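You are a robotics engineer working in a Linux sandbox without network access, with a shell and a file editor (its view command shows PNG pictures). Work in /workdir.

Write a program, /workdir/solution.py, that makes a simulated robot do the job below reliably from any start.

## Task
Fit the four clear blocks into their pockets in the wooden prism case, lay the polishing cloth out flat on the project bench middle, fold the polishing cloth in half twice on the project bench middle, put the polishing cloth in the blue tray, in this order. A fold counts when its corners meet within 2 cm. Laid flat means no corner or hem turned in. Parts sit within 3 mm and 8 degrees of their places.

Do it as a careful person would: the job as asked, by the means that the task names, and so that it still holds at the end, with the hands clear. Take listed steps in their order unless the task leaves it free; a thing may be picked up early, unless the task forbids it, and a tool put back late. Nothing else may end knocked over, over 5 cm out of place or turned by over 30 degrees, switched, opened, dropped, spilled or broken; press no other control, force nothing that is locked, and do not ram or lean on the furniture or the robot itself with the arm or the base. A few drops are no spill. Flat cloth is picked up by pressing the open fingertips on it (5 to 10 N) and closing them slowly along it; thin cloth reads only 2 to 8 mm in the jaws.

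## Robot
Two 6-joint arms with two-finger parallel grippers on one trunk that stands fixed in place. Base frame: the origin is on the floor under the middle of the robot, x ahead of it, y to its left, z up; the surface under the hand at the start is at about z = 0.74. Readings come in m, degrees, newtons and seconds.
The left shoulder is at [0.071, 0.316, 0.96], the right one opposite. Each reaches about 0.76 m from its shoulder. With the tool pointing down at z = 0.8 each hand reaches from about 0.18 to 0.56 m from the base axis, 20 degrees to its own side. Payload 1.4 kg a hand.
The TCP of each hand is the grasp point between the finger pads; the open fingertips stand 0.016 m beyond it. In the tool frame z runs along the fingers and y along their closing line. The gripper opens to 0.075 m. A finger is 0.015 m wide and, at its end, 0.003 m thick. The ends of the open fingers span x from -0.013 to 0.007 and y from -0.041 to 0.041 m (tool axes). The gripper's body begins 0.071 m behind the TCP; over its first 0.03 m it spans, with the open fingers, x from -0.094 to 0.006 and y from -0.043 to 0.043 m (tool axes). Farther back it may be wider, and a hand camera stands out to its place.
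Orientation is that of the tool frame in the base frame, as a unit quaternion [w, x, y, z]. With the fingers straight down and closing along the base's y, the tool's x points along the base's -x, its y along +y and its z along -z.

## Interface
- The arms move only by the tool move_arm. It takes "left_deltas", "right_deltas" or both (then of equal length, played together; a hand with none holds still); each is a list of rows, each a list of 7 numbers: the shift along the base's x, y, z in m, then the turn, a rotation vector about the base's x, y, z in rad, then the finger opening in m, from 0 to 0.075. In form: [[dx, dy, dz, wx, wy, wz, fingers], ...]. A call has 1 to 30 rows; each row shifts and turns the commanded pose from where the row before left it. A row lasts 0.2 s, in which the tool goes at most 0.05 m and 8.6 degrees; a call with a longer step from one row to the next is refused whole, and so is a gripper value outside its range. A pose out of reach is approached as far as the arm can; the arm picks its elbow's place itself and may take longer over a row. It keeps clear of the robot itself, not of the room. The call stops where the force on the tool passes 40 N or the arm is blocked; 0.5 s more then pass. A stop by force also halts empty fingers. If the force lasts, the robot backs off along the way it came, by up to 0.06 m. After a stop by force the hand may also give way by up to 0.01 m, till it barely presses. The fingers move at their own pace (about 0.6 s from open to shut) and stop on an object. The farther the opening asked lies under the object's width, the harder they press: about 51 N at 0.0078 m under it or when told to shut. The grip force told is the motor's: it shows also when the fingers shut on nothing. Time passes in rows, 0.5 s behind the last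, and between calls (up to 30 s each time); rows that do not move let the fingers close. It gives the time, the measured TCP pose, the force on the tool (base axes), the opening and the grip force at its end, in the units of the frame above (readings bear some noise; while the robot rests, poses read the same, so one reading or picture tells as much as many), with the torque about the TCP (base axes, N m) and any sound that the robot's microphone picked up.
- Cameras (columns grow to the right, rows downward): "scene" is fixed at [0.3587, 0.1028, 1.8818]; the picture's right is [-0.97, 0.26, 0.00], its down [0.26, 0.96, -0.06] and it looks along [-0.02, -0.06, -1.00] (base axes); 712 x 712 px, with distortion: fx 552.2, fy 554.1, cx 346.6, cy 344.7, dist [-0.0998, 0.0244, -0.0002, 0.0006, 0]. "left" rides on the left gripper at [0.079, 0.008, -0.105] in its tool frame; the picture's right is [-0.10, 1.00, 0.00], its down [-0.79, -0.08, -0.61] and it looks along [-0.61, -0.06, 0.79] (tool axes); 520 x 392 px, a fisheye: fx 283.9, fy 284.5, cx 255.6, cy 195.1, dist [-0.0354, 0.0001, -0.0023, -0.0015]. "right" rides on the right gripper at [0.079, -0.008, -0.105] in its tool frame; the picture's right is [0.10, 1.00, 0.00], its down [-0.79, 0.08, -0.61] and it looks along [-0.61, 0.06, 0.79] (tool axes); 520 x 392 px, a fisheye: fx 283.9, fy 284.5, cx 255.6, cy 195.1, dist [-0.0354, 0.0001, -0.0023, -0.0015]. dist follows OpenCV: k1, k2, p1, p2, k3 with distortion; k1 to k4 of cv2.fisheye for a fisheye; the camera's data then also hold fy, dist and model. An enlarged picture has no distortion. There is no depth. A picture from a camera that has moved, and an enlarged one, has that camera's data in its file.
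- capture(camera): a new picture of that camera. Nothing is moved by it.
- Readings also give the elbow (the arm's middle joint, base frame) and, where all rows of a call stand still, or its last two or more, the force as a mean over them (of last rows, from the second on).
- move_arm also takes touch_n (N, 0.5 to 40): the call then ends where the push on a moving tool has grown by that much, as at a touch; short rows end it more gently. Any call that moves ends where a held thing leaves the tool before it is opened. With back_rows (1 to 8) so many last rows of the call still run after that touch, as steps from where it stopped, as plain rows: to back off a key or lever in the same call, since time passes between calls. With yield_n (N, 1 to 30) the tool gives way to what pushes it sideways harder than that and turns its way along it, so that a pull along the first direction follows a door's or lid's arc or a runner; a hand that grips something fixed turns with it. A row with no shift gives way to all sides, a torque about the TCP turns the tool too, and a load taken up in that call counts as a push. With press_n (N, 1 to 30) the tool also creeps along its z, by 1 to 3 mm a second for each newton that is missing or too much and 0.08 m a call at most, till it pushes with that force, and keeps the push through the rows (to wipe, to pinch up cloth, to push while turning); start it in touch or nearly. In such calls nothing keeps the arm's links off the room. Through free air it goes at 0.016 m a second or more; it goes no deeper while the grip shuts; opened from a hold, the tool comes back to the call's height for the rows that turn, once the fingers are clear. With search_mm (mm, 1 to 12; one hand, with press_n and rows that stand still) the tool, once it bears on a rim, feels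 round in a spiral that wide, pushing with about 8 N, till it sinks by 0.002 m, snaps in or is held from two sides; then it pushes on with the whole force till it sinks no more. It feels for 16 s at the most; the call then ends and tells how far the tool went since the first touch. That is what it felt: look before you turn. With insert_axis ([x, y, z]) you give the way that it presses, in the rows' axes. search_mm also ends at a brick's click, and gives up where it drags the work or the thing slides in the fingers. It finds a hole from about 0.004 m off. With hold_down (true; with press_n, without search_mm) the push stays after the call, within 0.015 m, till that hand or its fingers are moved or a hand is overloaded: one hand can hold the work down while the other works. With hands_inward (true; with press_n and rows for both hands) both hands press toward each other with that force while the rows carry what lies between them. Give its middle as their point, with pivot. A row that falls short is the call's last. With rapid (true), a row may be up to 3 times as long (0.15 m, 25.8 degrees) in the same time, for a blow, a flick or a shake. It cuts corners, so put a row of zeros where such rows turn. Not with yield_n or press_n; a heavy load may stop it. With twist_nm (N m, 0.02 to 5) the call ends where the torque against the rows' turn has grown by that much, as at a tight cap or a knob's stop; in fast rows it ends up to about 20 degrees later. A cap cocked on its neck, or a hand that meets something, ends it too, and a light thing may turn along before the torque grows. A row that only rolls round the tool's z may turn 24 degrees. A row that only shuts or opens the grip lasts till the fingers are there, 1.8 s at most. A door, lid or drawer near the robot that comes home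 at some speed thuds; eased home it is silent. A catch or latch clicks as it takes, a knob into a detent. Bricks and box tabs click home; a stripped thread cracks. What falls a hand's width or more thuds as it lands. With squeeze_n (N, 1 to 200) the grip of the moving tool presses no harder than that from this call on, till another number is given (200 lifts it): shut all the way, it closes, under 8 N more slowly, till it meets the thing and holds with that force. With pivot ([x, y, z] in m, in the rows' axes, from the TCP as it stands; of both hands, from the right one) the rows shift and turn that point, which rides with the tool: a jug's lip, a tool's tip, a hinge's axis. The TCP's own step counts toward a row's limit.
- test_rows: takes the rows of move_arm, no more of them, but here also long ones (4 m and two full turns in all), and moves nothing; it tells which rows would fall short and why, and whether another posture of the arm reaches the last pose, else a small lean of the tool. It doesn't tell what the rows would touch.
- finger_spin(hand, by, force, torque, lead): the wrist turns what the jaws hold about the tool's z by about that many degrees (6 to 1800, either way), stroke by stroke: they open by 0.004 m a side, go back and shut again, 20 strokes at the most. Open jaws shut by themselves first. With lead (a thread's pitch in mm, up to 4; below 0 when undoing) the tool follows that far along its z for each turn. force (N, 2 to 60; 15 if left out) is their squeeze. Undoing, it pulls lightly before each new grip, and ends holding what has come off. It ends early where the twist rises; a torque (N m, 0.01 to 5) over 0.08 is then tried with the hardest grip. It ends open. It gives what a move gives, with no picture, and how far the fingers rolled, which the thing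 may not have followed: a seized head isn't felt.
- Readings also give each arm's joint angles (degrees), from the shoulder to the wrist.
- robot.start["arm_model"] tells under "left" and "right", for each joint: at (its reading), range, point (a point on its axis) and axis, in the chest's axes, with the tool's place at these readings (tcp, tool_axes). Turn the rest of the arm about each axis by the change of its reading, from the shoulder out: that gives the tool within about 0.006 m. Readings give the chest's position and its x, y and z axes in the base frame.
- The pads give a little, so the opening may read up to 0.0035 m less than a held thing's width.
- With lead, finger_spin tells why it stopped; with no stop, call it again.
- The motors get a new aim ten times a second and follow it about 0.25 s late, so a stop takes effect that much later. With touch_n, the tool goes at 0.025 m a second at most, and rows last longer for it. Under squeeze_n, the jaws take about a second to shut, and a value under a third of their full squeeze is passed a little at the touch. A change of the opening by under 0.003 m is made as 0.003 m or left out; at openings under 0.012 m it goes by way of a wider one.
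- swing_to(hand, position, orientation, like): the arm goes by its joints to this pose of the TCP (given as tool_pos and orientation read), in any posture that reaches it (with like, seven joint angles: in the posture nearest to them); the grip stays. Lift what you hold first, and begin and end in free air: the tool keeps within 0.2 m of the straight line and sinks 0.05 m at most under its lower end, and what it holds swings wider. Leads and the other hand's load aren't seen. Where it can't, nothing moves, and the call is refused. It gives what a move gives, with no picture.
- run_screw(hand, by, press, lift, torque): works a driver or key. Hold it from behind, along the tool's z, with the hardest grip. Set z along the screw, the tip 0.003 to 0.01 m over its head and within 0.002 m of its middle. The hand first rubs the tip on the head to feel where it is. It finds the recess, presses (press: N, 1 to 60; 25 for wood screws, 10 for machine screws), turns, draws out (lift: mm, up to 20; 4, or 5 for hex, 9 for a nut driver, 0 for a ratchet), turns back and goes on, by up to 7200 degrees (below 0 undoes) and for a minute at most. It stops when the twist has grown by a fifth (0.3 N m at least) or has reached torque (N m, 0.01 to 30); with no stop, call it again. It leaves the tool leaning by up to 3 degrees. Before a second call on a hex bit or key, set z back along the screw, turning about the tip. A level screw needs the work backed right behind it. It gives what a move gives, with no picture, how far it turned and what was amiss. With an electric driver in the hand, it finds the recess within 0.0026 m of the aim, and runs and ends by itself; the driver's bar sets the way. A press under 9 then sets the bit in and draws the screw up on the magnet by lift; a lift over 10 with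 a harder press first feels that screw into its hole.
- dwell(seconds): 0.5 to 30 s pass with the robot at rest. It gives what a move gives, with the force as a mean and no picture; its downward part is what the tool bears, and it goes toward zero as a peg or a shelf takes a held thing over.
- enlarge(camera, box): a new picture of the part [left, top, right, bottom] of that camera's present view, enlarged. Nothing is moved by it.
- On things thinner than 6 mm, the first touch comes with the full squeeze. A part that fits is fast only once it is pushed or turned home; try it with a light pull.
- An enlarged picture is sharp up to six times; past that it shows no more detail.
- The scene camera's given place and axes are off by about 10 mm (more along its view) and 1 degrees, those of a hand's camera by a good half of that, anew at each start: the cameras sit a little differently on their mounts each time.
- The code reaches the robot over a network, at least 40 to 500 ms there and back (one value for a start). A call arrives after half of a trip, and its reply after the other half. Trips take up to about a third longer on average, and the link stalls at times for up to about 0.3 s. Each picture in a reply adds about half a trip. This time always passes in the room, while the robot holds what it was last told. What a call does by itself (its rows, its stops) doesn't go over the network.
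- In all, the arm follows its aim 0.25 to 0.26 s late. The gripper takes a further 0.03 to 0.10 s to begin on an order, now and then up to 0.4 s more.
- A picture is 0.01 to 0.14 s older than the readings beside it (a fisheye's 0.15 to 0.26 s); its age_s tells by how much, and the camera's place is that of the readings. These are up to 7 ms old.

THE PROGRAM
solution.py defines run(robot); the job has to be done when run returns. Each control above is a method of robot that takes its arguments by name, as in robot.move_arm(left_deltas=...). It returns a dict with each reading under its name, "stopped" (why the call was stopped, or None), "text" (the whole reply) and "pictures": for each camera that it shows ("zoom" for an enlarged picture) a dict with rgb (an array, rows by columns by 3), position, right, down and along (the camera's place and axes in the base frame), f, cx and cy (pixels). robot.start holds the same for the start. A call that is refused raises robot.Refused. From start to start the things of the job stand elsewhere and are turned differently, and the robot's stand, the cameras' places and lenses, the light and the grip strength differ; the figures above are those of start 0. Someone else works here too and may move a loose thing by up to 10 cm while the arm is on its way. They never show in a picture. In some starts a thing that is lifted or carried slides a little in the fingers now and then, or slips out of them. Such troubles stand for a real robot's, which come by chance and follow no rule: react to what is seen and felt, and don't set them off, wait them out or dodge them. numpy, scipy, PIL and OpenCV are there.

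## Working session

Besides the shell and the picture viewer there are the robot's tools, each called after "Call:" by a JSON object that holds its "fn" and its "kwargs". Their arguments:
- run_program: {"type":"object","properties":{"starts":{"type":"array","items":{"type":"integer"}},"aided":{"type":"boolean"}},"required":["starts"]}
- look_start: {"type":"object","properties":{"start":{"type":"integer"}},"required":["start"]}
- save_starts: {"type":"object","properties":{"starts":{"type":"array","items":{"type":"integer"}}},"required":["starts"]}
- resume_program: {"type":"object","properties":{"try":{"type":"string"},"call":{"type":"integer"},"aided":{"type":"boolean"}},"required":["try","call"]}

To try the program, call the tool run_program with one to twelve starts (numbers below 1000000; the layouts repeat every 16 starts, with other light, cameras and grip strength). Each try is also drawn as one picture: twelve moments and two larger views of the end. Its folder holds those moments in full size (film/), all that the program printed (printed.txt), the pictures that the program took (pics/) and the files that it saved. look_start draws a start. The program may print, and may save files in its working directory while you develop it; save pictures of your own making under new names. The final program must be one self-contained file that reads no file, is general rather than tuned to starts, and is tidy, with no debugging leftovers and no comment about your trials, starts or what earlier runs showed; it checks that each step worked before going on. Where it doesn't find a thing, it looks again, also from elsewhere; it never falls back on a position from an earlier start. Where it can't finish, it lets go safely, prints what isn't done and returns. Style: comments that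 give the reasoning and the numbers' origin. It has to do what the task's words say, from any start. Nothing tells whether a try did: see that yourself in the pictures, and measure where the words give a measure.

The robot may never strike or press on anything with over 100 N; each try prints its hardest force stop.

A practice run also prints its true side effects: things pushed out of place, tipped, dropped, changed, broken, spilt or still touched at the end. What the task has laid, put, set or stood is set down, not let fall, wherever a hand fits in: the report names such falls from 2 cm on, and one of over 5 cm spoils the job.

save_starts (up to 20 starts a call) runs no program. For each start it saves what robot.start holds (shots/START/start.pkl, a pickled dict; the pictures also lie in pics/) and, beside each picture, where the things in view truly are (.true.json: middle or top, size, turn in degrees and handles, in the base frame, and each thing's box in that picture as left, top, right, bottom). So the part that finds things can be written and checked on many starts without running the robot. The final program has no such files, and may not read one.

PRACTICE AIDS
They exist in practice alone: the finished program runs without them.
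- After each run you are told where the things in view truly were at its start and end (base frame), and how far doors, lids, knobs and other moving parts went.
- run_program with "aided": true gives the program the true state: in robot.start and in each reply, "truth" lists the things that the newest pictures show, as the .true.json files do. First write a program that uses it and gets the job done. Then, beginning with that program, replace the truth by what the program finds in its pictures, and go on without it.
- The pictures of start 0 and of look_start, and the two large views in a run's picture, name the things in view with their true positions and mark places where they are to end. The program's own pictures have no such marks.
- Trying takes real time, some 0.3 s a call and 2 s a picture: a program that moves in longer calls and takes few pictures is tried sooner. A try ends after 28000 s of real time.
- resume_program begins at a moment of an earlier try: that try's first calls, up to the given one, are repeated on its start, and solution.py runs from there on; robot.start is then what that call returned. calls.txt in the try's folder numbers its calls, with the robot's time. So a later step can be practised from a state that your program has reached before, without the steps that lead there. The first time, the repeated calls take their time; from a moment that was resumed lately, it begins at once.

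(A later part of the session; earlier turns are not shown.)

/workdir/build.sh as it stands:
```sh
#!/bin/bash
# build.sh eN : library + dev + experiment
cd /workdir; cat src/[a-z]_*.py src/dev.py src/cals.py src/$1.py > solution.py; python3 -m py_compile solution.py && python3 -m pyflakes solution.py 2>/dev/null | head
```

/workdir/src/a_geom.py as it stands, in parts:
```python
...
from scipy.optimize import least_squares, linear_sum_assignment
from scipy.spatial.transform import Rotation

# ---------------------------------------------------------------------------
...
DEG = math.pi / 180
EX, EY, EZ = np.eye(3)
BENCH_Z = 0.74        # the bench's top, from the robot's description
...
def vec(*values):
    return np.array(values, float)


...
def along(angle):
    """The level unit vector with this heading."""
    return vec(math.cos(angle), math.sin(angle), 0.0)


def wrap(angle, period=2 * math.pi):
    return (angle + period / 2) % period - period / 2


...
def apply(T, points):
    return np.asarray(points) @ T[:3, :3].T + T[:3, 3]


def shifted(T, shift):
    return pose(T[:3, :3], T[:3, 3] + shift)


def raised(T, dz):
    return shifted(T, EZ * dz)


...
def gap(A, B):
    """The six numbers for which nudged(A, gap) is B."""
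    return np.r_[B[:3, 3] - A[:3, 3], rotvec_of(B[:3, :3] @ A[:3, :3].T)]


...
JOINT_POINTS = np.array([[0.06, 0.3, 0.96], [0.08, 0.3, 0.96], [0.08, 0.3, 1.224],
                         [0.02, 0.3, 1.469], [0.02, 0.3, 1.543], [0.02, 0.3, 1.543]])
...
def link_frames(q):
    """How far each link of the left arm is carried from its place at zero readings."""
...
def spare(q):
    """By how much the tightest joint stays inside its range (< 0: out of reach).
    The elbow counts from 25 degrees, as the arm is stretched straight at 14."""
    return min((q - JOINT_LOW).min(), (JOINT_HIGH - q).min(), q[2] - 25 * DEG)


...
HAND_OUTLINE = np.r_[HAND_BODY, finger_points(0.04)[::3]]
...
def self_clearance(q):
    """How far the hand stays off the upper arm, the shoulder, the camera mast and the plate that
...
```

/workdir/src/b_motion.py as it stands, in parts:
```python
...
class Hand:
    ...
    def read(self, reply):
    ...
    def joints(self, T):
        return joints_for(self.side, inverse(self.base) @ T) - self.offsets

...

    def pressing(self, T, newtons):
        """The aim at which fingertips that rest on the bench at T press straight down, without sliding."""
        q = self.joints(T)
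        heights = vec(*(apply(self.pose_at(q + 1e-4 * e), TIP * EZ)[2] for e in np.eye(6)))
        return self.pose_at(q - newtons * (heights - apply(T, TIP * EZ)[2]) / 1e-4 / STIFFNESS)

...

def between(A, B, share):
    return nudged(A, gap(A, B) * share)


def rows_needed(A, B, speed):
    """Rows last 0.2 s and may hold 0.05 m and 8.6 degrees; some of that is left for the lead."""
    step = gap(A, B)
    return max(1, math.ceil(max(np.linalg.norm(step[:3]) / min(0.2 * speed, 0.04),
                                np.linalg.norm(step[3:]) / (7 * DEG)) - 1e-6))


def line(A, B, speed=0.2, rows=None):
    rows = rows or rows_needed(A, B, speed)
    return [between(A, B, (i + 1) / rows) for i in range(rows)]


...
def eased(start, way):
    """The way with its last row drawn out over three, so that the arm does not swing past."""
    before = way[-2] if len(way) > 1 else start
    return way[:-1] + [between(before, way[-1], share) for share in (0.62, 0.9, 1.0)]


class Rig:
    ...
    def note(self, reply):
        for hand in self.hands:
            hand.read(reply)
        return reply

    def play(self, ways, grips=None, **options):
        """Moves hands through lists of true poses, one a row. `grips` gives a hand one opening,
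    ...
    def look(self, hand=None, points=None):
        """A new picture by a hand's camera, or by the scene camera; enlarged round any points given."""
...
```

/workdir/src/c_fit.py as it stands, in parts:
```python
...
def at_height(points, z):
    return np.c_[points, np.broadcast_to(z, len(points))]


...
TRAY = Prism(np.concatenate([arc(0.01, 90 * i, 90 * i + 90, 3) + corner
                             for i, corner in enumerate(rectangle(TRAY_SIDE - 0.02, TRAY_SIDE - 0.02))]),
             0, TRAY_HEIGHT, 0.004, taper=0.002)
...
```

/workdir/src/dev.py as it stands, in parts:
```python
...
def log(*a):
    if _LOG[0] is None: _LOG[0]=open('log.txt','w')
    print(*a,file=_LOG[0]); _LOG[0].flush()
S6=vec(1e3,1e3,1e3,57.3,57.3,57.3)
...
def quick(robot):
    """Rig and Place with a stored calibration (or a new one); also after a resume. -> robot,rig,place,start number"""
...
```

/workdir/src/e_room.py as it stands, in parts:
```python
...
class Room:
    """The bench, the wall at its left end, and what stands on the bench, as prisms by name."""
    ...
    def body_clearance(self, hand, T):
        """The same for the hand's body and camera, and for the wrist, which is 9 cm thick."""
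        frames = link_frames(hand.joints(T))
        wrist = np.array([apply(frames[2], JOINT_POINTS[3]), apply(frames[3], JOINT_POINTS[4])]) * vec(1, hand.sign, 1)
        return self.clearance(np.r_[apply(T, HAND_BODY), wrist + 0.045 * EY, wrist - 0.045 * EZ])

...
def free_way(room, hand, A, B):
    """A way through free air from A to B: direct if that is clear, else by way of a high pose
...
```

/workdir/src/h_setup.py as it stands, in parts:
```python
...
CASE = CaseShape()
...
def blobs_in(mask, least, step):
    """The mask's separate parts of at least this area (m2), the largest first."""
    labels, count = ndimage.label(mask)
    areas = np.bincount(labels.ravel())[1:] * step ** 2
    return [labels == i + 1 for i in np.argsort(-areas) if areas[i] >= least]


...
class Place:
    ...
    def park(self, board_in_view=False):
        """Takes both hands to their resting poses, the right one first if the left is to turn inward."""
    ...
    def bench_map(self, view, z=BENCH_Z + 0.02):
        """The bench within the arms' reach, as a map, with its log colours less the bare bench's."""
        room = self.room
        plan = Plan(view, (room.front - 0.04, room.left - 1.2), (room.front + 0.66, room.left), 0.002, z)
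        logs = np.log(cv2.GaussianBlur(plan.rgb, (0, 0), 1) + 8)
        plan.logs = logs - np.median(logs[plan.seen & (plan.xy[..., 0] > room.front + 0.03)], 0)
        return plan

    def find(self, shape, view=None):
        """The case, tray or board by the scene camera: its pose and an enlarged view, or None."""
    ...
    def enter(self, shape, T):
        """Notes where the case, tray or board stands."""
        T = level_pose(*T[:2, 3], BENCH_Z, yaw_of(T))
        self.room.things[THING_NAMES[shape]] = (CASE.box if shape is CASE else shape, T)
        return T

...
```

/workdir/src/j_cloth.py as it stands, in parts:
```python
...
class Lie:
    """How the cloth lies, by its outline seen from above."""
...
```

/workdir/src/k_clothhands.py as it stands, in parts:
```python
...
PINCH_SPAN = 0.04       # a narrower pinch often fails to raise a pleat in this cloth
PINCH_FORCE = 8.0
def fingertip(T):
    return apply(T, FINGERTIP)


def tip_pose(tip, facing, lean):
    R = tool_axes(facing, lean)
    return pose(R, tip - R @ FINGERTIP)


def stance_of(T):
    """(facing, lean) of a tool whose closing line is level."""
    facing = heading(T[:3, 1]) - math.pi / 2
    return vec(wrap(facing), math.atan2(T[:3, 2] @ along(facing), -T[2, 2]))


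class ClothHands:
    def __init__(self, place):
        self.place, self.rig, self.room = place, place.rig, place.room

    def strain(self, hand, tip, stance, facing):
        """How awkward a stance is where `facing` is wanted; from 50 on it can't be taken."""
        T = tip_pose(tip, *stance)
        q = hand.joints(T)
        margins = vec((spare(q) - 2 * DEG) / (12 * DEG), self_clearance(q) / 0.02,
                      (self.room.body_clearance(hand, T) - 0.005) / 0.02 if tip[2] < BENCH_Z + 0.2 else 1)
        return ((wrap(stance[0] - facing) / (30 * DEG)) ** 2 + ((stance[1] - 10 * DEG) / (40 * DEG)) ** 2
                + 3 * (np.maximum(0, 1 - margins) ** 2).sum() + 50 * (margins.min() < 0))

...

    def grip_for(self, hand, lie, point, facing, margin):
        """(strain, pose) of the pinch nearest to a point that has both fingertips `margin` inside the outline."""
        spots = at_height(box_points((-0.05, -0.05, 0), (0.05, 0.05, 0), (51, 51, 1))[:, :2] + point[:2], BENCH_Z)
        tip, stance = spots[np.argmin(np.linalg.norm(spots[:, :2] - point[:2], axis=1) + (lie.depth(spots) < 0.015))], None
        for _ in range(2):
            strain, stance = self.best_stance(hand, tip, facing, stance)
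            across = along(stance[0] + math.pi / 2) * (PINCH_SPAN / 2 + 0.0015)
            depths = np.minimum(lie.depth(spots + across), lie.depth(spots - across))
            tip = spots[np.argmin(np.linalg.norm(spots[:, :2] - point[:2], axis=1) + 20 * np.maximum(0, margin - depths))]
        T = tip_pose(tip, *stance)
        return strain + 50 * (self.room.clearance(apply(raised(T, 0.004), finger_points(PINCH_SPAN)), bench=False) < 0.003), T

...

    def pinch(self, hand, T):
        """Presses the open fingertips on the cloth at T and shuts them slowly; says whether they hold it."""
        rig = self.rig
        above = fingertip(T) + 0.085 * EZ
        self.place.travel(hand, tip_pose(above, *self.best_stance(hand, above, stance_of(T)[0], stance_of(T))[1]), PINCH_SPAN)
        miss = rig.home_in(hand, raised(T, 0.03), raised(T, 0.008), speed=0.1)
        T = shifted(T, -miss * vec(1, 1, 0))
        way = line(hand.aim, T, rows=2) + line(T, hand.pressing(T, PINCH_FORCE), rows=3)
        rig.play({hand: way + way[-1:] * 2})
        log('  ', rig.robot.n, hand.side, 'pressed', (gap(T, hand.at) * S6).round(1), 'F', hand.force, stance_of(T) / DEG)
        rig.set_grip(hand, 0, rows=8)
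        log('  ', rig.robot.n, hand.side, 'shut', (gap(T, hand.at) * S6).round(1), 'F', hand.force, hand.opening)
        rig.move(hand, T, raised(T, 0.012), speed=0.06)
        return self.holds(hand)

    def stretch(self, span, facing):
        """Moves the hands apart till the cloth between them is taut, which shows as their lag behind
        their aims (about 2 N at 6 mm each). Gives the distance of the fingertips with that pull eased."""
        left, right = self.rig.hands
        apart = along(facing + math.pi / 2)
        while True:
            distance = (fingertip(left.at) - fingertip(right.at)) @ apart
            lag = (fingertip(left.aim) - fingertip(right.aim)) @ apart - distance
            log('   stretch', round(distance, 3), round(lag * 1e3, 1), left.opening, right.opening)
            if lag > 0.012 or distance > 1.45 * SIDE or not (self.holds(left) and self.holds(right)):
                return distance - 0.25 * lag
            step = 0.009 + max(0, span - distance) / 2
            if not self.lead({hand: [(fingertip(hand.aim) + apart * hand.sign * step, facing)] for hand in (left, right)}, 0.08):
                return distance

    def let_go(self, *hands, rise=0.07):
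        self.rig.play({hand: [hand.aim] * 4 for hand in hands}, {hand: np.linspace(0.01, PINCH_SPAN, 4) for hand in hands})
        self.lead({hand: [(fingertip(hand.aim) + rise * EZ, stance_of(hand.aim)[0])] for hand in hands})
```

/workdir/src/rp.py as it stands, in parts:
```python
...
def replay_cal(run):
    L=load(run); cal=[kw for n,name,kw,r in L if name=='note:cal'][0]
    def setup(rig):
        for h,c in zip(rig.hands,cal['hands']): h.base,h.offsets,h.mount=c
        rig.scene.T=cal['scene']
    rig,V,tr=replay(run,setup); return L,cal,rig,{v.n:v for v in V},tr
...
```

```bash
cd /workdir; for s in 0 2; do grep -v -e stretch -e tips -e find -e pressed runs/012_start$s/log.txt | cut -c1-190; done; grep -h -e STOP -e strained -e missed -e Trouble runs/012_start*/log.txt | cut -c1-200; cd src; COLS=7 SIZE=280 SKIP=1 python3 cm.py 012 0 1 2 3 9 10
```

```text
start 0 0.006 True
yc 0.08972169559868688
10 r0 open 0.17 share 0.15 top 0.815 corners [ 0.435  0.18   0.741  0.477  0.101  0.741  0.435 -0.082  0.741  0.411  0.116  0.776] sides [0.0768 0.0895 0.1878 0.2025]
 pair 2.4046297685037166 Tip(place=array([ 0.467, -0.093]), inward=array([-0.2424,  0.9702]), clean=4.315586236338969e-06) Tip(place=array([0.4866, 0.1808]), inward=array([-0.5852, -0.8109])
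   15 right shut [-2.8 -1.3  1.2 -0.6  0.5 -0.4] F [-0.61 -0.91 10.79] 0.0042
   21 left shut [ 0.1 -0.3  0.7  0.1 -0.2  0.7] F [ 0.33  0.29 10.51] 0.0089
32  laid False 0.31998749791296344 [array([ 0.4701, -0.964 ,  2.4613]), array([3.4309, 3.1524, 1.6943])]
37 r1 open 0.44 share 0.45 top 0.773 corners [ 0.274  0.29   0.741  0.489  0.145  0.75   0.263 -0.042  0.741  0.449  0.106  0.763] sides [0.2549 0.2595 0.2935 0.2387]
 pair 3.693426146017759 Tip(place=array([ 0.293, -0.068]), inward=array([-0.0611,  0.9981]), clean=2.714194838700758e-11) Tip(place=array([0.499 , 0.1435]), inward=array([-0.9987, -0.0501]),
   42 right shut [-2.1 -2.6  1.  -0.6  0.2 -0.4] F [ 0.46 -0.5  13.06] 0.0059
   48 left shut [-5.   0.5 -1.3  0.3  1.1  0.4] F [-0.63 -0.07  9.63] 0.002
53  laid False 0.23237892303755717 [array([-0.0299,  0.1634, -1.7628]), array([3.8025, 2.6126, 3.1466])]
58 r2 open 0.72 share 0.75 top 0.77 corners [ 0.517  0.236  0.741  0.291  0.22   0.744  0.306 -0.044  0.746  0.528 -0.104  0.741] sides [0.3402 0.2266 0.2644 0.23  ]
 pair 5.340683590880322 Tip(place=array([ 0.5353, -0.1034]), inward=array([-0.6966,  0.7174]), clean=0.8230639037419076) Tip(place=array([0.5273, 0.2381]), inward=array([-0.6166, -0.7873]), 
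   63 right shut [-5.6  1.   0.9 -0.3  1.3 -0.5] F [-0.56  0.03 10.93] 0.0029
   69 left shut [-5.1 -0.9 -1.3 -0.1  0.8  0.8] F [-0.64 -0.25  9.31] 0.0018
74  laid True 0.27184318697781135 [array([1.0813, 0.0119, 3.5057]), array([0.9097, 1.4518, 3.8247])]
79 r3 open 0.94 share 0.99 top 0.756 corners [ 0.643  0.253  0.741  0.307  0.273  0.746  0.291 -0.068  0.754  0.627 -0.08   0.741] sides [0.3334 0.3366 0.3415 0.3365]
square [0.4735 0.0948 0.74  ] -2.9207229614257804 0.35289812088012695 0.3461925685405731
   84 right shut [-0.6  0.5  1.8  0.  -0.4 -0.3] F [-1.   -0.84 10.22] 0.0017
pinch 0.4557584762299864 True
   90 left shut [-6.4  0.1 -0.4 -0.2  1.   0.7] F [-2.05  0.24 10.37] 0.0038
pinch 0.20339139168548737 True
97 fold1 open 0.44 share 0.46 top 0.766 corners [ 0.331  0.258  0.746  0.304  0.273  0.741  0.278 -0.066  0.743  0.295 -0.044  0.743] sides [0.3042 0.0313 0.34   0.0278]
strip [0.3524 0.1005 0.74  ] -4.52883148193358 0.16053681075572968 0.3590931296348572
   102 left shut [-6.5 -0.2 -2.5  0.2  1.   0.6] F [0.5  0.3  8.58] 0.0016
pinch 0.0011045859731836371 True
110 fold2 open 0.27 share 0.27 top 0.773 corners [ 0.325 -0.079  0.742  0.237  0.099  0.739  0.281 -0.07   0.741  0.295 -0.047  0.742] sides [0.0439 0.1986 0.1746 0.0269]
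end 110 None 1421.5690639019012
start 2 0.014 True
yc 0.2130000000000009
10 r0 open 0.17 share 0.15 top 0.815 corners [0.385 0.33  0.741 0.427 0.251 0.741 0.385 0.068 0.741 0.361 0.266 0.776] sides [0.0768 0.0895 0.1878 0.2025]
 pair 2.4071852823936246 Tip(place=array([0.411, 0.06 ]), inward=array([-0.2107,  0.9775]), clean=0.0001470566820289735) Tip(place=array([0.3916, 0.3252]), inward=array([ 0.8317, -0.5552]), 
   16 right shut [-1.7 -1.2  5.6 -0.1  0.3  0.3] F [-0.26 -0.01 12.78] 0.0022
   22 left shut [-2.   0.9 -0.2  0.6  0.4  0.5] F [ 0.05  0.21 10.81] 0.0032
32  laid False 0.2730862406440653 [array([ 1.213 , -3.4656,  4.733 ]), array([5.6754, 4.3408, 8.8951])]
38 r1 open 0.3 share 0.3 top 0.78 corners [0.241 0.393 0.742 0.355 0.362 0.749 0.237 0.093 0.745 0.35  0.277 0.741] sides [0.1592 0.1183 0.2938 0.216 ]
 pair 2.9486465707096765 Tip(place=array([0.2689, 0.08  ]), inward=array([-0.4398,  0.8981]), clean=0.016830940929333158) Tip(place=array([0.2234, 0.4075]), inward=array([ 0.7604, -0.6494]),
   44 right shut [0.7 5.1 5.  2.  0.3 0.3] F [ 0.76  0.95 12.04] 0.0025
   50 left shut [-9.2 -2.1  6.  -0.   2.6  0.6] F [ 0.55 -0.01 13.7 ] 0.0212
57  laid False 0.2799957026517661 [array([ 5.6342, -2.9989,  1.6696]), array([3.8645, 5.427 , 3.1261])]
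63 r2 open 0.33 share 0.31 top 0.784 corners [0.283 0.395 0.742 0.383 0.342 0.751 0.207 0.108 0.745 0.403 0.265 0.741] sides [0.1769 0.1135 0.2929 0.2512]
 pair 2.781718460189503 Tip(place=array([0.229, 0.08 ]), inward=array([0.2985, 0.9544]), clean=2.1947651673435745e-09) Tip(place=array([0.3088, 0.3987]), inward=array([-0.1288, -0.9917]), cl
   69 right shut [-4.3  3.3  5.   1.3  2.1  0.5] F [-0.68 -1.56 14.69] 0.0036
   75 left shut [ 2.1  0.7  1.3 -0.2 -0.6  0.6] F [ 0.03 -0.29 16.52] 0.0025
82  laid False 0.28046949446537134 [array([ 7.01  , -5.2247, -0.6035]), array([3.0538, 4.6058, 2.9908])]
88 r3 open 0.37 share 0.37 top 0.78 corners [0.251 0.414 0.744 0.39  0.338 0.75  0.22  0.094 0.747 0.403 0.253 0.741] sides [0.2214 0.1585 0.2974 0.2425]
 pair 3.5511544299936895 Tip(place=array([0.229, 0.078]), inward=array([0.4195, 0.9078]), clean=6.0884733441496485e-09) Tip(place=array([0.245, 0.43 ]), inward=array([ 0.1188, -0.9929]), cle
   94 right shut [-4.3 -0.1  5.4  0.1  2.1  0.2] F [ 0.67  0.1  15.33] 0.0032
   100 left shut [ 0.1 -7.1  2.6 -1.9 -0.1  1.3] F [ 1.53 -0.36 17.4 ] 0.0029
110  laid False 0.3615238573398599 [array([ 7.3905, -4.5289, -1.0291]), array([4.2538, 6.2928, 2.474 ])]
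115 r4 open 0.42 share 0.42 top 0.768 corners [0.26  0.396 0.746 0.449 0.213 0.747 0.223 0.023 0.745 0.38  0.182 0.741] sides [0.2454 0.2631 0.2953 0.2235]
 pair 4.19975576747052 Tip(place=array([0.235, 0.007]), inward=array([0.3323, 0.9432]), clean=5.686633148568831e-08) Tip(place=array([0.23 , 0.367]), inward=array([ 0.9393, -0.3431]), clean=
   120 right shut [-8.9 -1.   8.4  0.1  3.7 -0.2] F [ 0.14 -0.18 16.59] 0.013
   126 left shut [ 2.9 -2.6  1.9 -0.4 -0.6  0.6] F [ 1.63 -0.05 18.09] 0.0032
132  laid False 0.3355331556849088 [array([ 8.3663, -4.3939, -1.8007]), array([9.0118, 3.5569, 4.4718])]
137 r5 open 0.46 share 0.47 top 0.769 corners [0.273 0.405 0.75  0.463 0.249 0.751 0.235 0.045 0.747 0.381 0.203 0.741] sides [0.2292 0.2458 0.306  0.2152]
 pair 4.111579054435864 Tip(place=array([0.267, 0.018]), inward=array([0.2427, 0.9701]), clean=0.0033019495887225522) Tip(place=array([0.4688, 0.2521]), inward=array([-0.9978, -0.0669]), cle
   142 right shut [ 5.8  2.1  3.7 -0.2 -1.1  0.5] F [-0.05 -1.6  14.89] 0.0029
   148 left shut [ 3.9 -2.6 -1.  -1.2 -0.5  0.3] F [-0.83 -0.36 13.14] 0.005
155  laid False 0.2612332046384407 [array([ 0.4545, -3.2646,  0.9466]), array([7.8953, 2.4356, 2.7331])]
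Traceback (most recent call last):
  File "solution.py", line 2057, in run
    else: raise Trouble('not flat')
          ^^^^^^^^^^^^^^^^^^^^^^^^^
<run_path>.Trouble: not flat

end 157 502.2 2347.5259749889374
    else: raise Trouble('not flat')
<run_path>.Trouble: not flat
    else: raise Trouble('not flat')
<run_path>.Trouble: not flat
    else: raise Trouble('not flat')
<run_path>.Trouble: not flat
  STOP out of reach ["right hand out of reach, approached as far as the arm can: row 12 (row 12: the arm would meet the robot's body; short by 0.006 m and 3.0 degrees)"]
 missed
  STOP out of reach ["right hand out of reach, approached as far as the arm can: row 11 (row 11: the arm would meet the robot's body; short by 0.013 m and 1.0 degrees)"]
 missed
 missed
    else: raise Trouble('not flat')
<run_path>.Trouble: not flat
```

View /workdir/v/a.png

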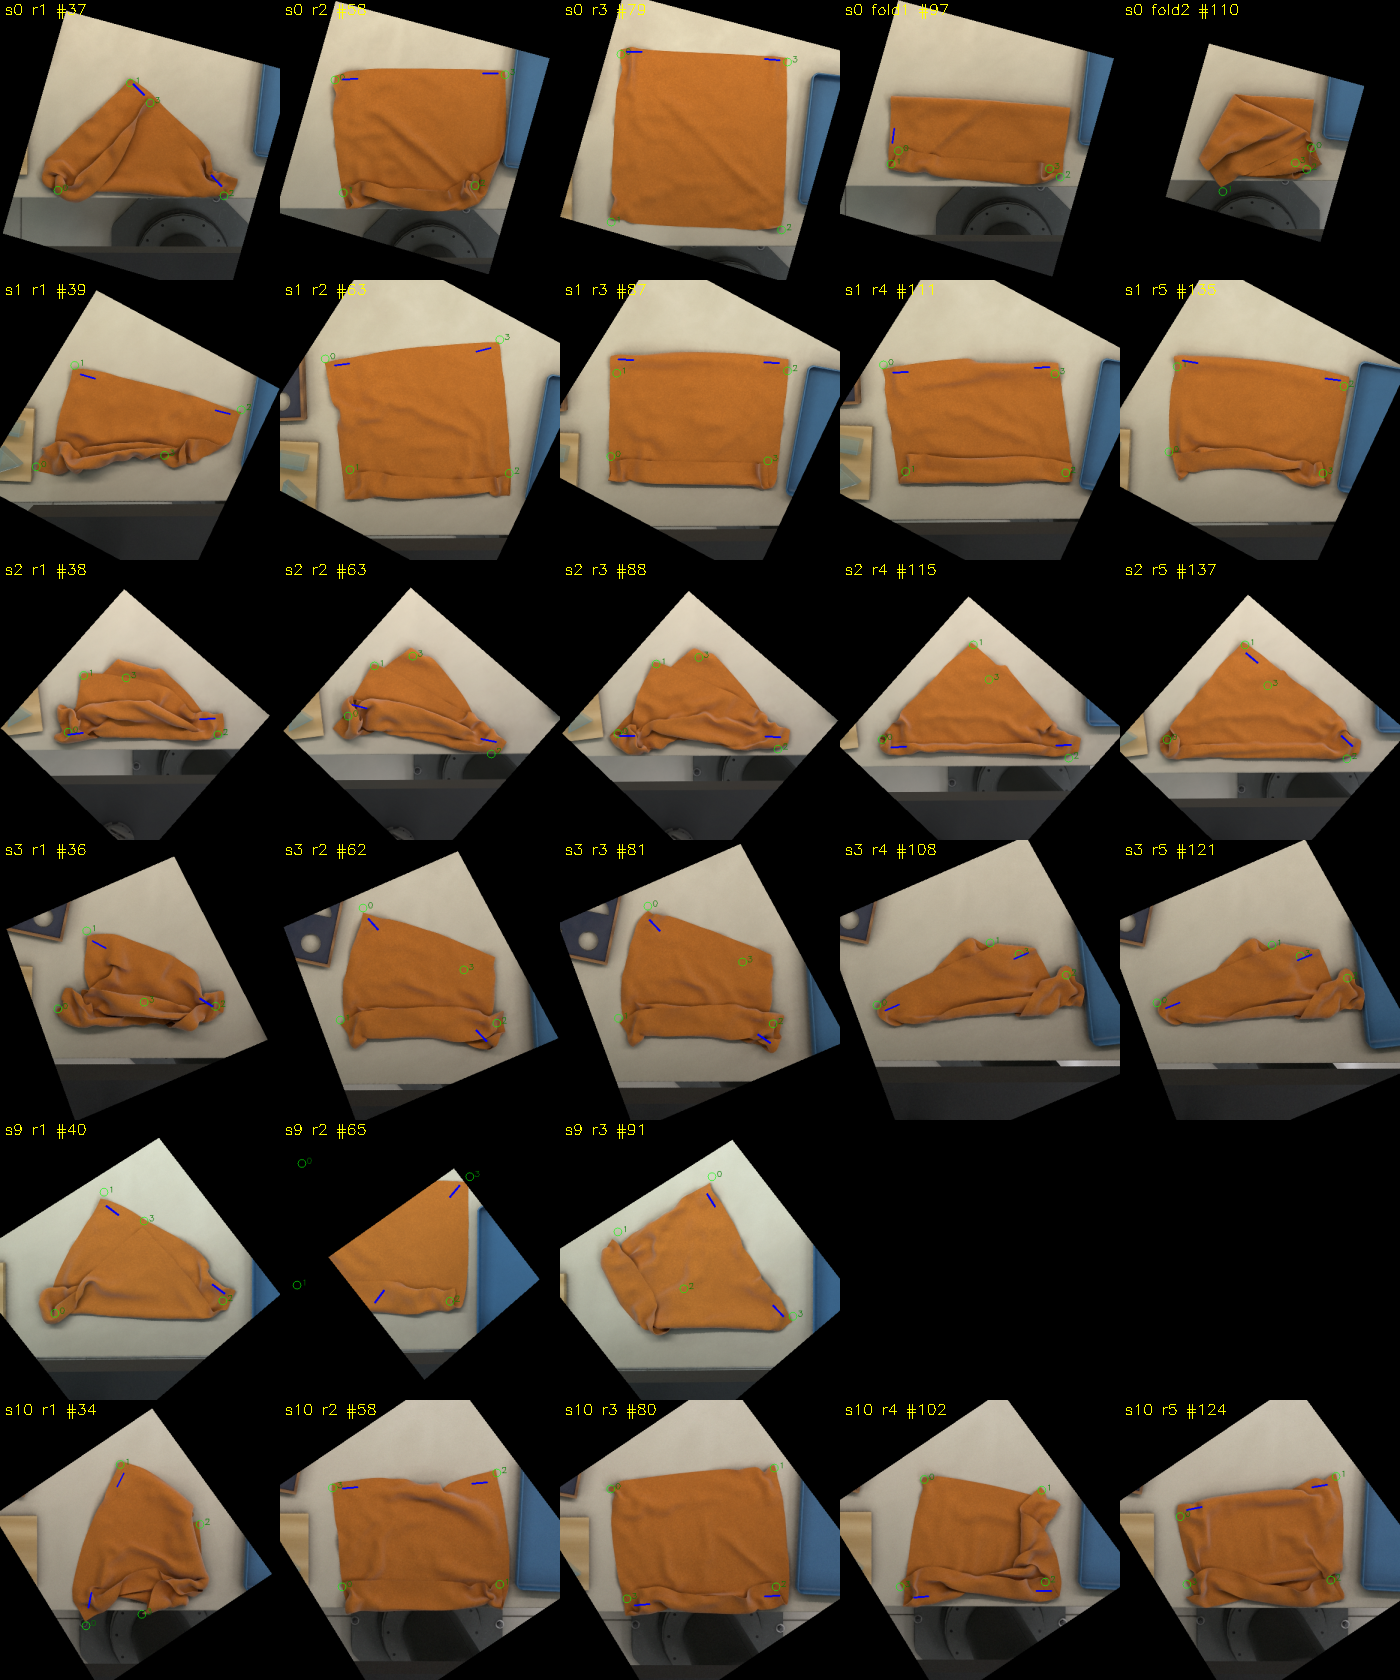

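```bash
cd /workdir
python3 - <<'E'
p='/workdir/src/a_geom.py'; s=open(p).read()
s=s.replace("from scipy.spatial.transform import Rotation\n","from scipy.spatial.distance import cdist\nfrom scipy.spatial.transform import Rotation\n")
open(p,'w').write(s)
p='/workdir/src/b_motion.py'; s=open(p).read()
s=s.replace('''    def pressing(self, T, newtons):''','''    def bulk(self, T):
        """The hand and forearm at T, as the middles and radii of balls that cover them."""
        frames = link_frames(self.joints(T))
        elbow, wrist, palm = (apply(frames[i], JOINT_POINTS[i + 1]) * vec(1, self.sign, 1) for i in (1, 2, 3))
        return (np.r_[apply(T, HAND_OUTLINE), np.linspace(elbow, wrist, 6), [palm]],
                np.r_[np.full(len(HAND_OUTLINE), 0.008), np.full(7, 0.05)])

    def pressing(self, T, newtons):''')
s=s.replace('''def between(A, B, share):''','''def space_between(first, second):
    return (cdist(first[0], second[0]) - first[1][:, None] - second[1]).min()


def between(A, B, share):''')
open(p,'w').write(s)
p='/workdir/src/k_clothhands.py'; s=open(p).read()
a=s.index('    def strain(self'); b=s.index('    def grip_for(')
s=s[:a]+'''    def strain(self, hand, tip, stance, facing, other):
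        """How awkward a stance is where `facing` is wanted; from 50 on it can't be taken.
        `other` is the bulk of the other arm."""
        T = tip_pose(tip, *stance)
        q = hand.joints(T)
        margins = vec((spare(q) - 2 * DEG) / (12 * DEG), self_clearance(q) / 0.02,
                      (self.room.body_clearance(hand, T) - 0.005) / 0.02 if tip[2] < BENCH_Z + 0.2 else 1,
                      1 if other is None else (space_between(hand.bulk(T), other) - 0.015) / 0.04)
        return ((wrap(stance[0] - facing) / self.facing_play) ** 2 + ((stance[1] - 10 * DEG) / (40 * DEG)) ** 2
                + 3 * (np.maximum(0, 1 - margins) ** 2).sum() + 50 * (margins.min() < 0))

    def best_stance(self, hand, tip, facing, near=None, other=None):
        """(strain, stance) for the fingertips at a point; the search starts from the stance `near`."""
        def best_of(stances):
            return min((self.strain(hand, tip, stance, facing, other), *stance) for stance in stances)

        best = (math.inf,) if near is None else best_of([near])
        if best[0] > 50:
            best = min(best, best_of(itertools.product(facing + vec(-50, -25, 0, 25, 50) * DEG, np.arange(-16, 90, 11) * DEG)))
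        for step in vec(8, 4, 2) * DEG:
            while (nearby := best_of(best[1:] + step * np.array([[1, 0], [-1, 0], [0, 1], [0, -1]])))[0] < best[0]:
                best = nearby
        return best[0], vec(*best[1:])

    def poses_for(self, goals, near=None):
        """The summed strain and the tool poses for {hand: (fingertip, facing)}, with the arms clear of each other."""
        stances, strains = {hand: near and stance_of(near[hand]) for hand in goals}, {}
        bulks = {}
        for hand in list(goals) * len(goals):
            other = next((bulk for owner, bulk in bulks.items() if owner is not hand), None)
            strains[hand], stances[hand] = self.best_stance(hand, *goals[hand], stances[hand], other)
            bulks[hand] = hand.bulk(tip_pose(goals[hand][0], *stances[hand]))
            if len(bulks) == 2 and space_between(*bulks.values()) > 0.055:
                break
        return sum(strains.values()), {hand: tip_pose(goals[hand][0], *stances[hand]) for hand in goals}

    def lead(self, *stations, speed=0.12, **options):
        """Leads hands together through stations, each {hand: (fingertip, facing)}. Says whether they got there."""
        hands = list(stations[0])
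        poses, ways = {hand: hand.aim for hand in hands}, {hand: [] for hand in hands}
        last = np.array([[*fingertip(hand.aim), stance_of(hand.aim)[0]] for hand in hands])
        for station in stations:
            goal = np.array([[*station[hand][0], station[hand][1]] for hand in hands])
            goal[:, 3] = last[:, 3] + wrap(goal[:, 3] - last[:, 3])
            pieces = int(np.linalg.norm((goal - last)[:, :3], axis=1).max() / 0.06) + 1
            for marks in np.linspace(last, goal, pieces + 1)[1:]:
                strain, onward = self.poses_for({hand: (mark[:3], mark[3]) for hand, mark in zip(hands, marks)}, poses)
                if strain > 50:
                    log('  strained', marks.ravel(), [stance_of(T) / DEG for T in onward.values()])
                rows = max(rows_needed(poses[hand], onward[hand], speed) for hand in hands)
                for hand in hands:
                    ways[hand] += line(poses[hand], onward[hand], rows=rows)
                poses = onward
            last = goal
        stopped = self.rig.play({hand: eased(hand.aim, way) for hand, way in ways.items()}, **options)
        if stopped:
            log('  STOP', stopped, [l for l in self.rig.robot.last['text'].split('\\n') if 'row' in l])
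        return not stopped

'''+s[b:]
s=s.replace("        self.place, self.rig, self.room = place, place.rig, place.room\n","        self.place, self.rig, self.room = place, place.rig, place.room\n        self.facing_play = 30 * DEG\n")
a=s.index('    def pinch(self'); b=s.index('    def stretch(')
s=s[:a]+'''    def hover(self, poses, span=PINCH_SPAN):
        """Takes hands through free air to just over their pinches."""
        goals = {hand: (fingertip(T) + 0.085 * EZ, stance_of(T)[0]) for hand, T in poses.items()}
        ways = {hand: free_way(self.room, hand, hand.aim, T) for hand, T in self.poses_for(goals, poses)[1].items()}
        if self.rig.play(ways, {hand: span for hand in ways}):
            log('  STOP hover', [l for l in self.rig.robot.last['text'].split('\\n') if 'row' in l])

    def pinch(self, poses, force=PINCH_FORCE):
        """Presses the open fingertips on the cloth and shuts them slowly; says whether they all hold it."""
        rig, poses = self.rig, dict(poses)
        rig.play({hand: eased(hand.aim, line(hand.aim, raised(T, 0.012), rows=4)) for hand, T in poses.items()})
        ways = {}
        for hand, T in poses.items():
            poses[hand] = T = shifted(T, -np.clip(gap(hand.aim, hand.at)[:3], -0.004, 0.004) * vec(1, 1, 0))
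            ways[hand] = line(hand.aim, T, rows=2) + line(T, hand.pressing(T, force), rows=3)
        rig.play({hand: way + way[-1:] * 9 for hand, way in ways.items()}, {hand: hand.grip * np.r_[np.ones(6), np.linspace(1, 0, 8)] for hand in ways})
        for hand, T in poses.items():
            log('  ', rig.robot.n, hand.side, 'shut', (gap(T, hand.at) * S6).round(1), 'F', hand.force, hand.opening, (stance_of(T) / DEG).round())
        rig.play({hand: line(hand.aim, T, rows=2) + [raised(T, 0.012)] for hand, T in poses.items()})
        log('   up', [hand.opening for hand in poses])
        return all(map(self.holds, poses))

'''+s[b:]
s=s.replace("if not self.lead({hand: [(fingertip(hand.aim) + apart * hand.sign * step, facing)] for hand in (left, right)}, 0.08):","if not self.lead({hand: (fingertip(hand.aim) + apart * hand.sign * step, facing) for hand in (left, right)}, speed=0.08):")
s=s.replace("self.lead({hand: [(fingertip(hand.aim) + rise * EZ, stance_of(hand.aim)[0])] for hand in hands})","self.lead({hand: (fingertip(hand.aim) + rise * EZ, stance_of(hand.aim)[0]) for hand in hands})")
open(p,'w').write(s)
E
cat > src/cx.py <<'E'
def cloth_look(place,tag):
    rig=place.rig; place.park(); view=rig.look(); plan=place.bench_map(view)
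    blob=blobs_in(ndimage.binary_opening(plan.logs[...,0]-plan.logs[...,1]>0.33,iterations=3),0.002,plan.step)[0]
    pts=plan.xy[blob]; low,high=pts.min(0)-0.05,pts.max(0)+0.05
    zoom=rig.look(None,at_height(np.r_[pts[::20]+0.04,pts[::20]-0.04,pts[::20]+[0.04,-0.04],pts[::20]-[0.04,-0.04]],BENCH_Z)); lie=Lie(zoom,low,high)
    t=rig.robot.truth['polishing cloth']; C=np.array(t['own_corners'])
    rig.robot.note('lie',tag=tag,low=low,high=high)
    log(rig.robot.n,tag,'open',t['lies_open'],'share',round(lie.share,2),'top',t['top_z'],'corners',C.ravel(),'sides',np.linalg.norm(C-np.roll(C,1,0),axis=1),'diag',np.linalg.norm(C[:2]-C[2:],axis=1))
    return lie,C
def rect_of(lie):
    """middle, direction of the long side, long, short"""
    c,(w,h),ang=cv2.minAreaRect(lie.rim.astype(np.float32)); ang*=DEG
    if h>w: w,h,ang=h,w,ang+math.pi/2
    return vec(*c,BENCH_Z),ang,w,h
E
cat > src/e10b.py <<'E'
def line_station(ch,mid,ang,span,facings):
    """hands on a line with heading ang (from right to left)"""
    return {h:(mid+along(ang)*h.sign*span/2,ang+f) for h,f in facings.items()}
def middle_fold(place,ch,c,ang,width,length,to,to_ang,way,margin=0.010,tries=((0.04,8),)):
    rig=place.rig; L,R=rig.hands; span=width-2*margin; ch.facing_play=8*DEG
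    opts=[]
    for fl in (0,math.pi):
        F={R:0.0,L:fl}; st,G=ch.poses_for(line_station(ch,c,ang,span,F))
        st2=ch.poses_for(line_station(ch,to+along(to_ang+way*math.pi/2)*length/4,to_ang,span,F))[0]; opts.append((st+st2,fl,F,G))
    log('strain',[(round(o[0],1),o[1]) for o in opts]); st,fl,F,G=min(opts,key=lambda o:o[0]); rig.robot.note('pair',G=list(G.values()))
    ch.hover(G,tries[0][0]); todo=dict(G)
    for span_,force in tries:
        rig.play({h:[h.aim]*2 for h in todo},{h:span_ for h in todo}); ch.pinch(todo,force)
        todo={h:T for h,T in todo.items() if h.opening<(0.0027 if width<0.25 else 0.0007)}
        if not todo or (span_,force)==tries[-1]: break
        ch.let_go(*todo,rise=0.03)
    ch.facing_play=20*DEG; d=along(to_ang+way*math.pi/2); hang=length/2-0.02; end=to+d*(length/4-0.015)
    def S(p,z,a=to_ang): return line_station(ch,p+EZ*z,a,span,F)
    ch.lead(S(c,hang+0.03,ang),S(end-d*hang*1.3,hang+0.025)); log('hang',L.opening,R.opening); rig.look(L); rig.look(R)
    ch.lead(S(end-d*hang*1.3,hang+0.008),S(end-d*(hang*1.3-0.05),hang-0.02),S(end-d*0.02,0.02),S(end,0.007),speed=0.1)
    ch.let_go(L,R)
def run(robot):
    robot,rig,place,s=quick(robot); L,R=rig.hands; room=place.room; ch=ClothHands(place)
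    try:
        for sh in (TRAY,CASE):
            f=place.find(sh); f and place.enter(sh,f[0])
        lie,C=cloth_look(place,'flat'); c,ang,w,h=rect_of(lie); a=wrap(ang,math.pi/2)+math.pi/2
        if abs(wrap(ang-a,math.pi))>0.5: w,h=h,w
        log('rect',c,a/DEG,w,h)
        middle_fold(place,ch,c,a,w,h,vec(0.45,0.07,BENCH_Z),20*DEG,1)
        lie,C=cloth_look(place,'fold1'); c,ang,w,h=rect_of(lie); a=wrap(ang,math.pi)+math.pi/2; log('rect',c,a/DEG,w,h)
        middle_fold(place,ch,c,a,h,w,vec(0.42,0.07,BENCH_Z),90*DEG,1,tries=((0.04,8),(0.04,16),(0.06,10),(0.06,20)))
        lie,C=cloth_look(place,'fold2')
    except Exception:
        import traceback; log(traceback.format_exc())
    log('end',robot.n,_tm.time()-robot.t0)
E
cat src/cx.py src/e10b.py > src/e10.py; ./build.sh e10; cd src; cat > t34.py <<'E'
from cm import *
exec(open('cx.py').read()); exec(open('e10b.py').read())
L_,cal,rig,V,tr=replay_cal('/workdir/runs/012_start0')
class P: pass
p=P(); p.rig=rig; p.room=Room(cal['front'],cal['left']); ch=ClothHands(p); L,R=rig.hands; ch.facing_play=8*DEG
for c,a,span in [((0.473,0.095,0.74),87,0.326),((0.43,0.14,0.747),20,0.326),((0.49,-0.05,0.91),20,0.326),((0.45,0.07,0.74),110,0.155),((0.55,0.07,0.91),90,0.155),((0.35,0.07,0.747),90,0.155)]:
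    for fl in (0,math.pi):
        t=time.time(); st,G=ch.poses_for(line_station(ch,vec(*c),a*DEG,span,{R:0,L:fl})); print(c,a,fl,round(st,1),[stance_of(T)/DEG for T in G.values()],round(space_between(*[h.bulk(T) for h,T in G.items()]),3),round(time.time()-t,2))
E
python3 t34.py; grep -n "^7[6-9]\|^8[01]" ../runs/012_start0/calls.txt
```

```text
(0.473, 0.095, 0.74) 87 0 0.0 [array([87., 10.]), array([87., 10.])] 0.111 0.28
(0.473, 0.095, 0.74) 87 3.141592653589793 0.0 [array([87., 10.]), array([-93.,  10.])] 0.147 0.28
(0.43, 0.14, 0.747) 20 0 0.8 [array([20., -1.]), array([20., 23.])] 0.044 0.36
(0.43, 0.14, 0.747) 20 3.141592653589793 17.7 [array([18.,  2.]), array([-133.,   -3.])] 0.026 0.72
(0.49, -0.05, 0.91) 20 0 2.5 [array([20., 20.]), array([13., 60.])] 0.05 0.42
(0.49, -0.05, 0.91) 20 3.141592653589793 61.7 [array([20., 10.]), array([-160.,   -5.])] 0.069 0.27
(0.45, 0.07, 0.74) 110 0 3.1 [array([110.,  16.]), array([102., -32.])] 0.052 0.35
(0.45, 0.07, 0.74) 110 3.141592653589793 0.6 [array([110.,  18.]), array([-70.,  37.])] 0.049 0.31
(0.55, 0.07, 0.91) 90 0 26.6 [array([90., 52.]), array([54., 42.])] 0.024 0.44
(0.55, 0.07, 0.91) 90 3.141592653589793 2.0 [array([90., 50.]), array([-86.,  43.])] 0.127 0.31
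(0.35, 0.07, 0.747) 90 0 1.4 [array([90., 14.]), array([ 90., -34.])] 0.055 0.35
(0.35, 0.07, 0.747) 90 3.141592653589793 0.6 [array([90., 16.]), array([-90.,  39.])] 0.05 0.39
76:76 252.6 s move_arm
77:77 259.4 s move_arm
78:78 259.6 s capture
79:79 260.0 s enlarge
80:80 267.5 s move_arm
81:81 269.1 s move_arm
```

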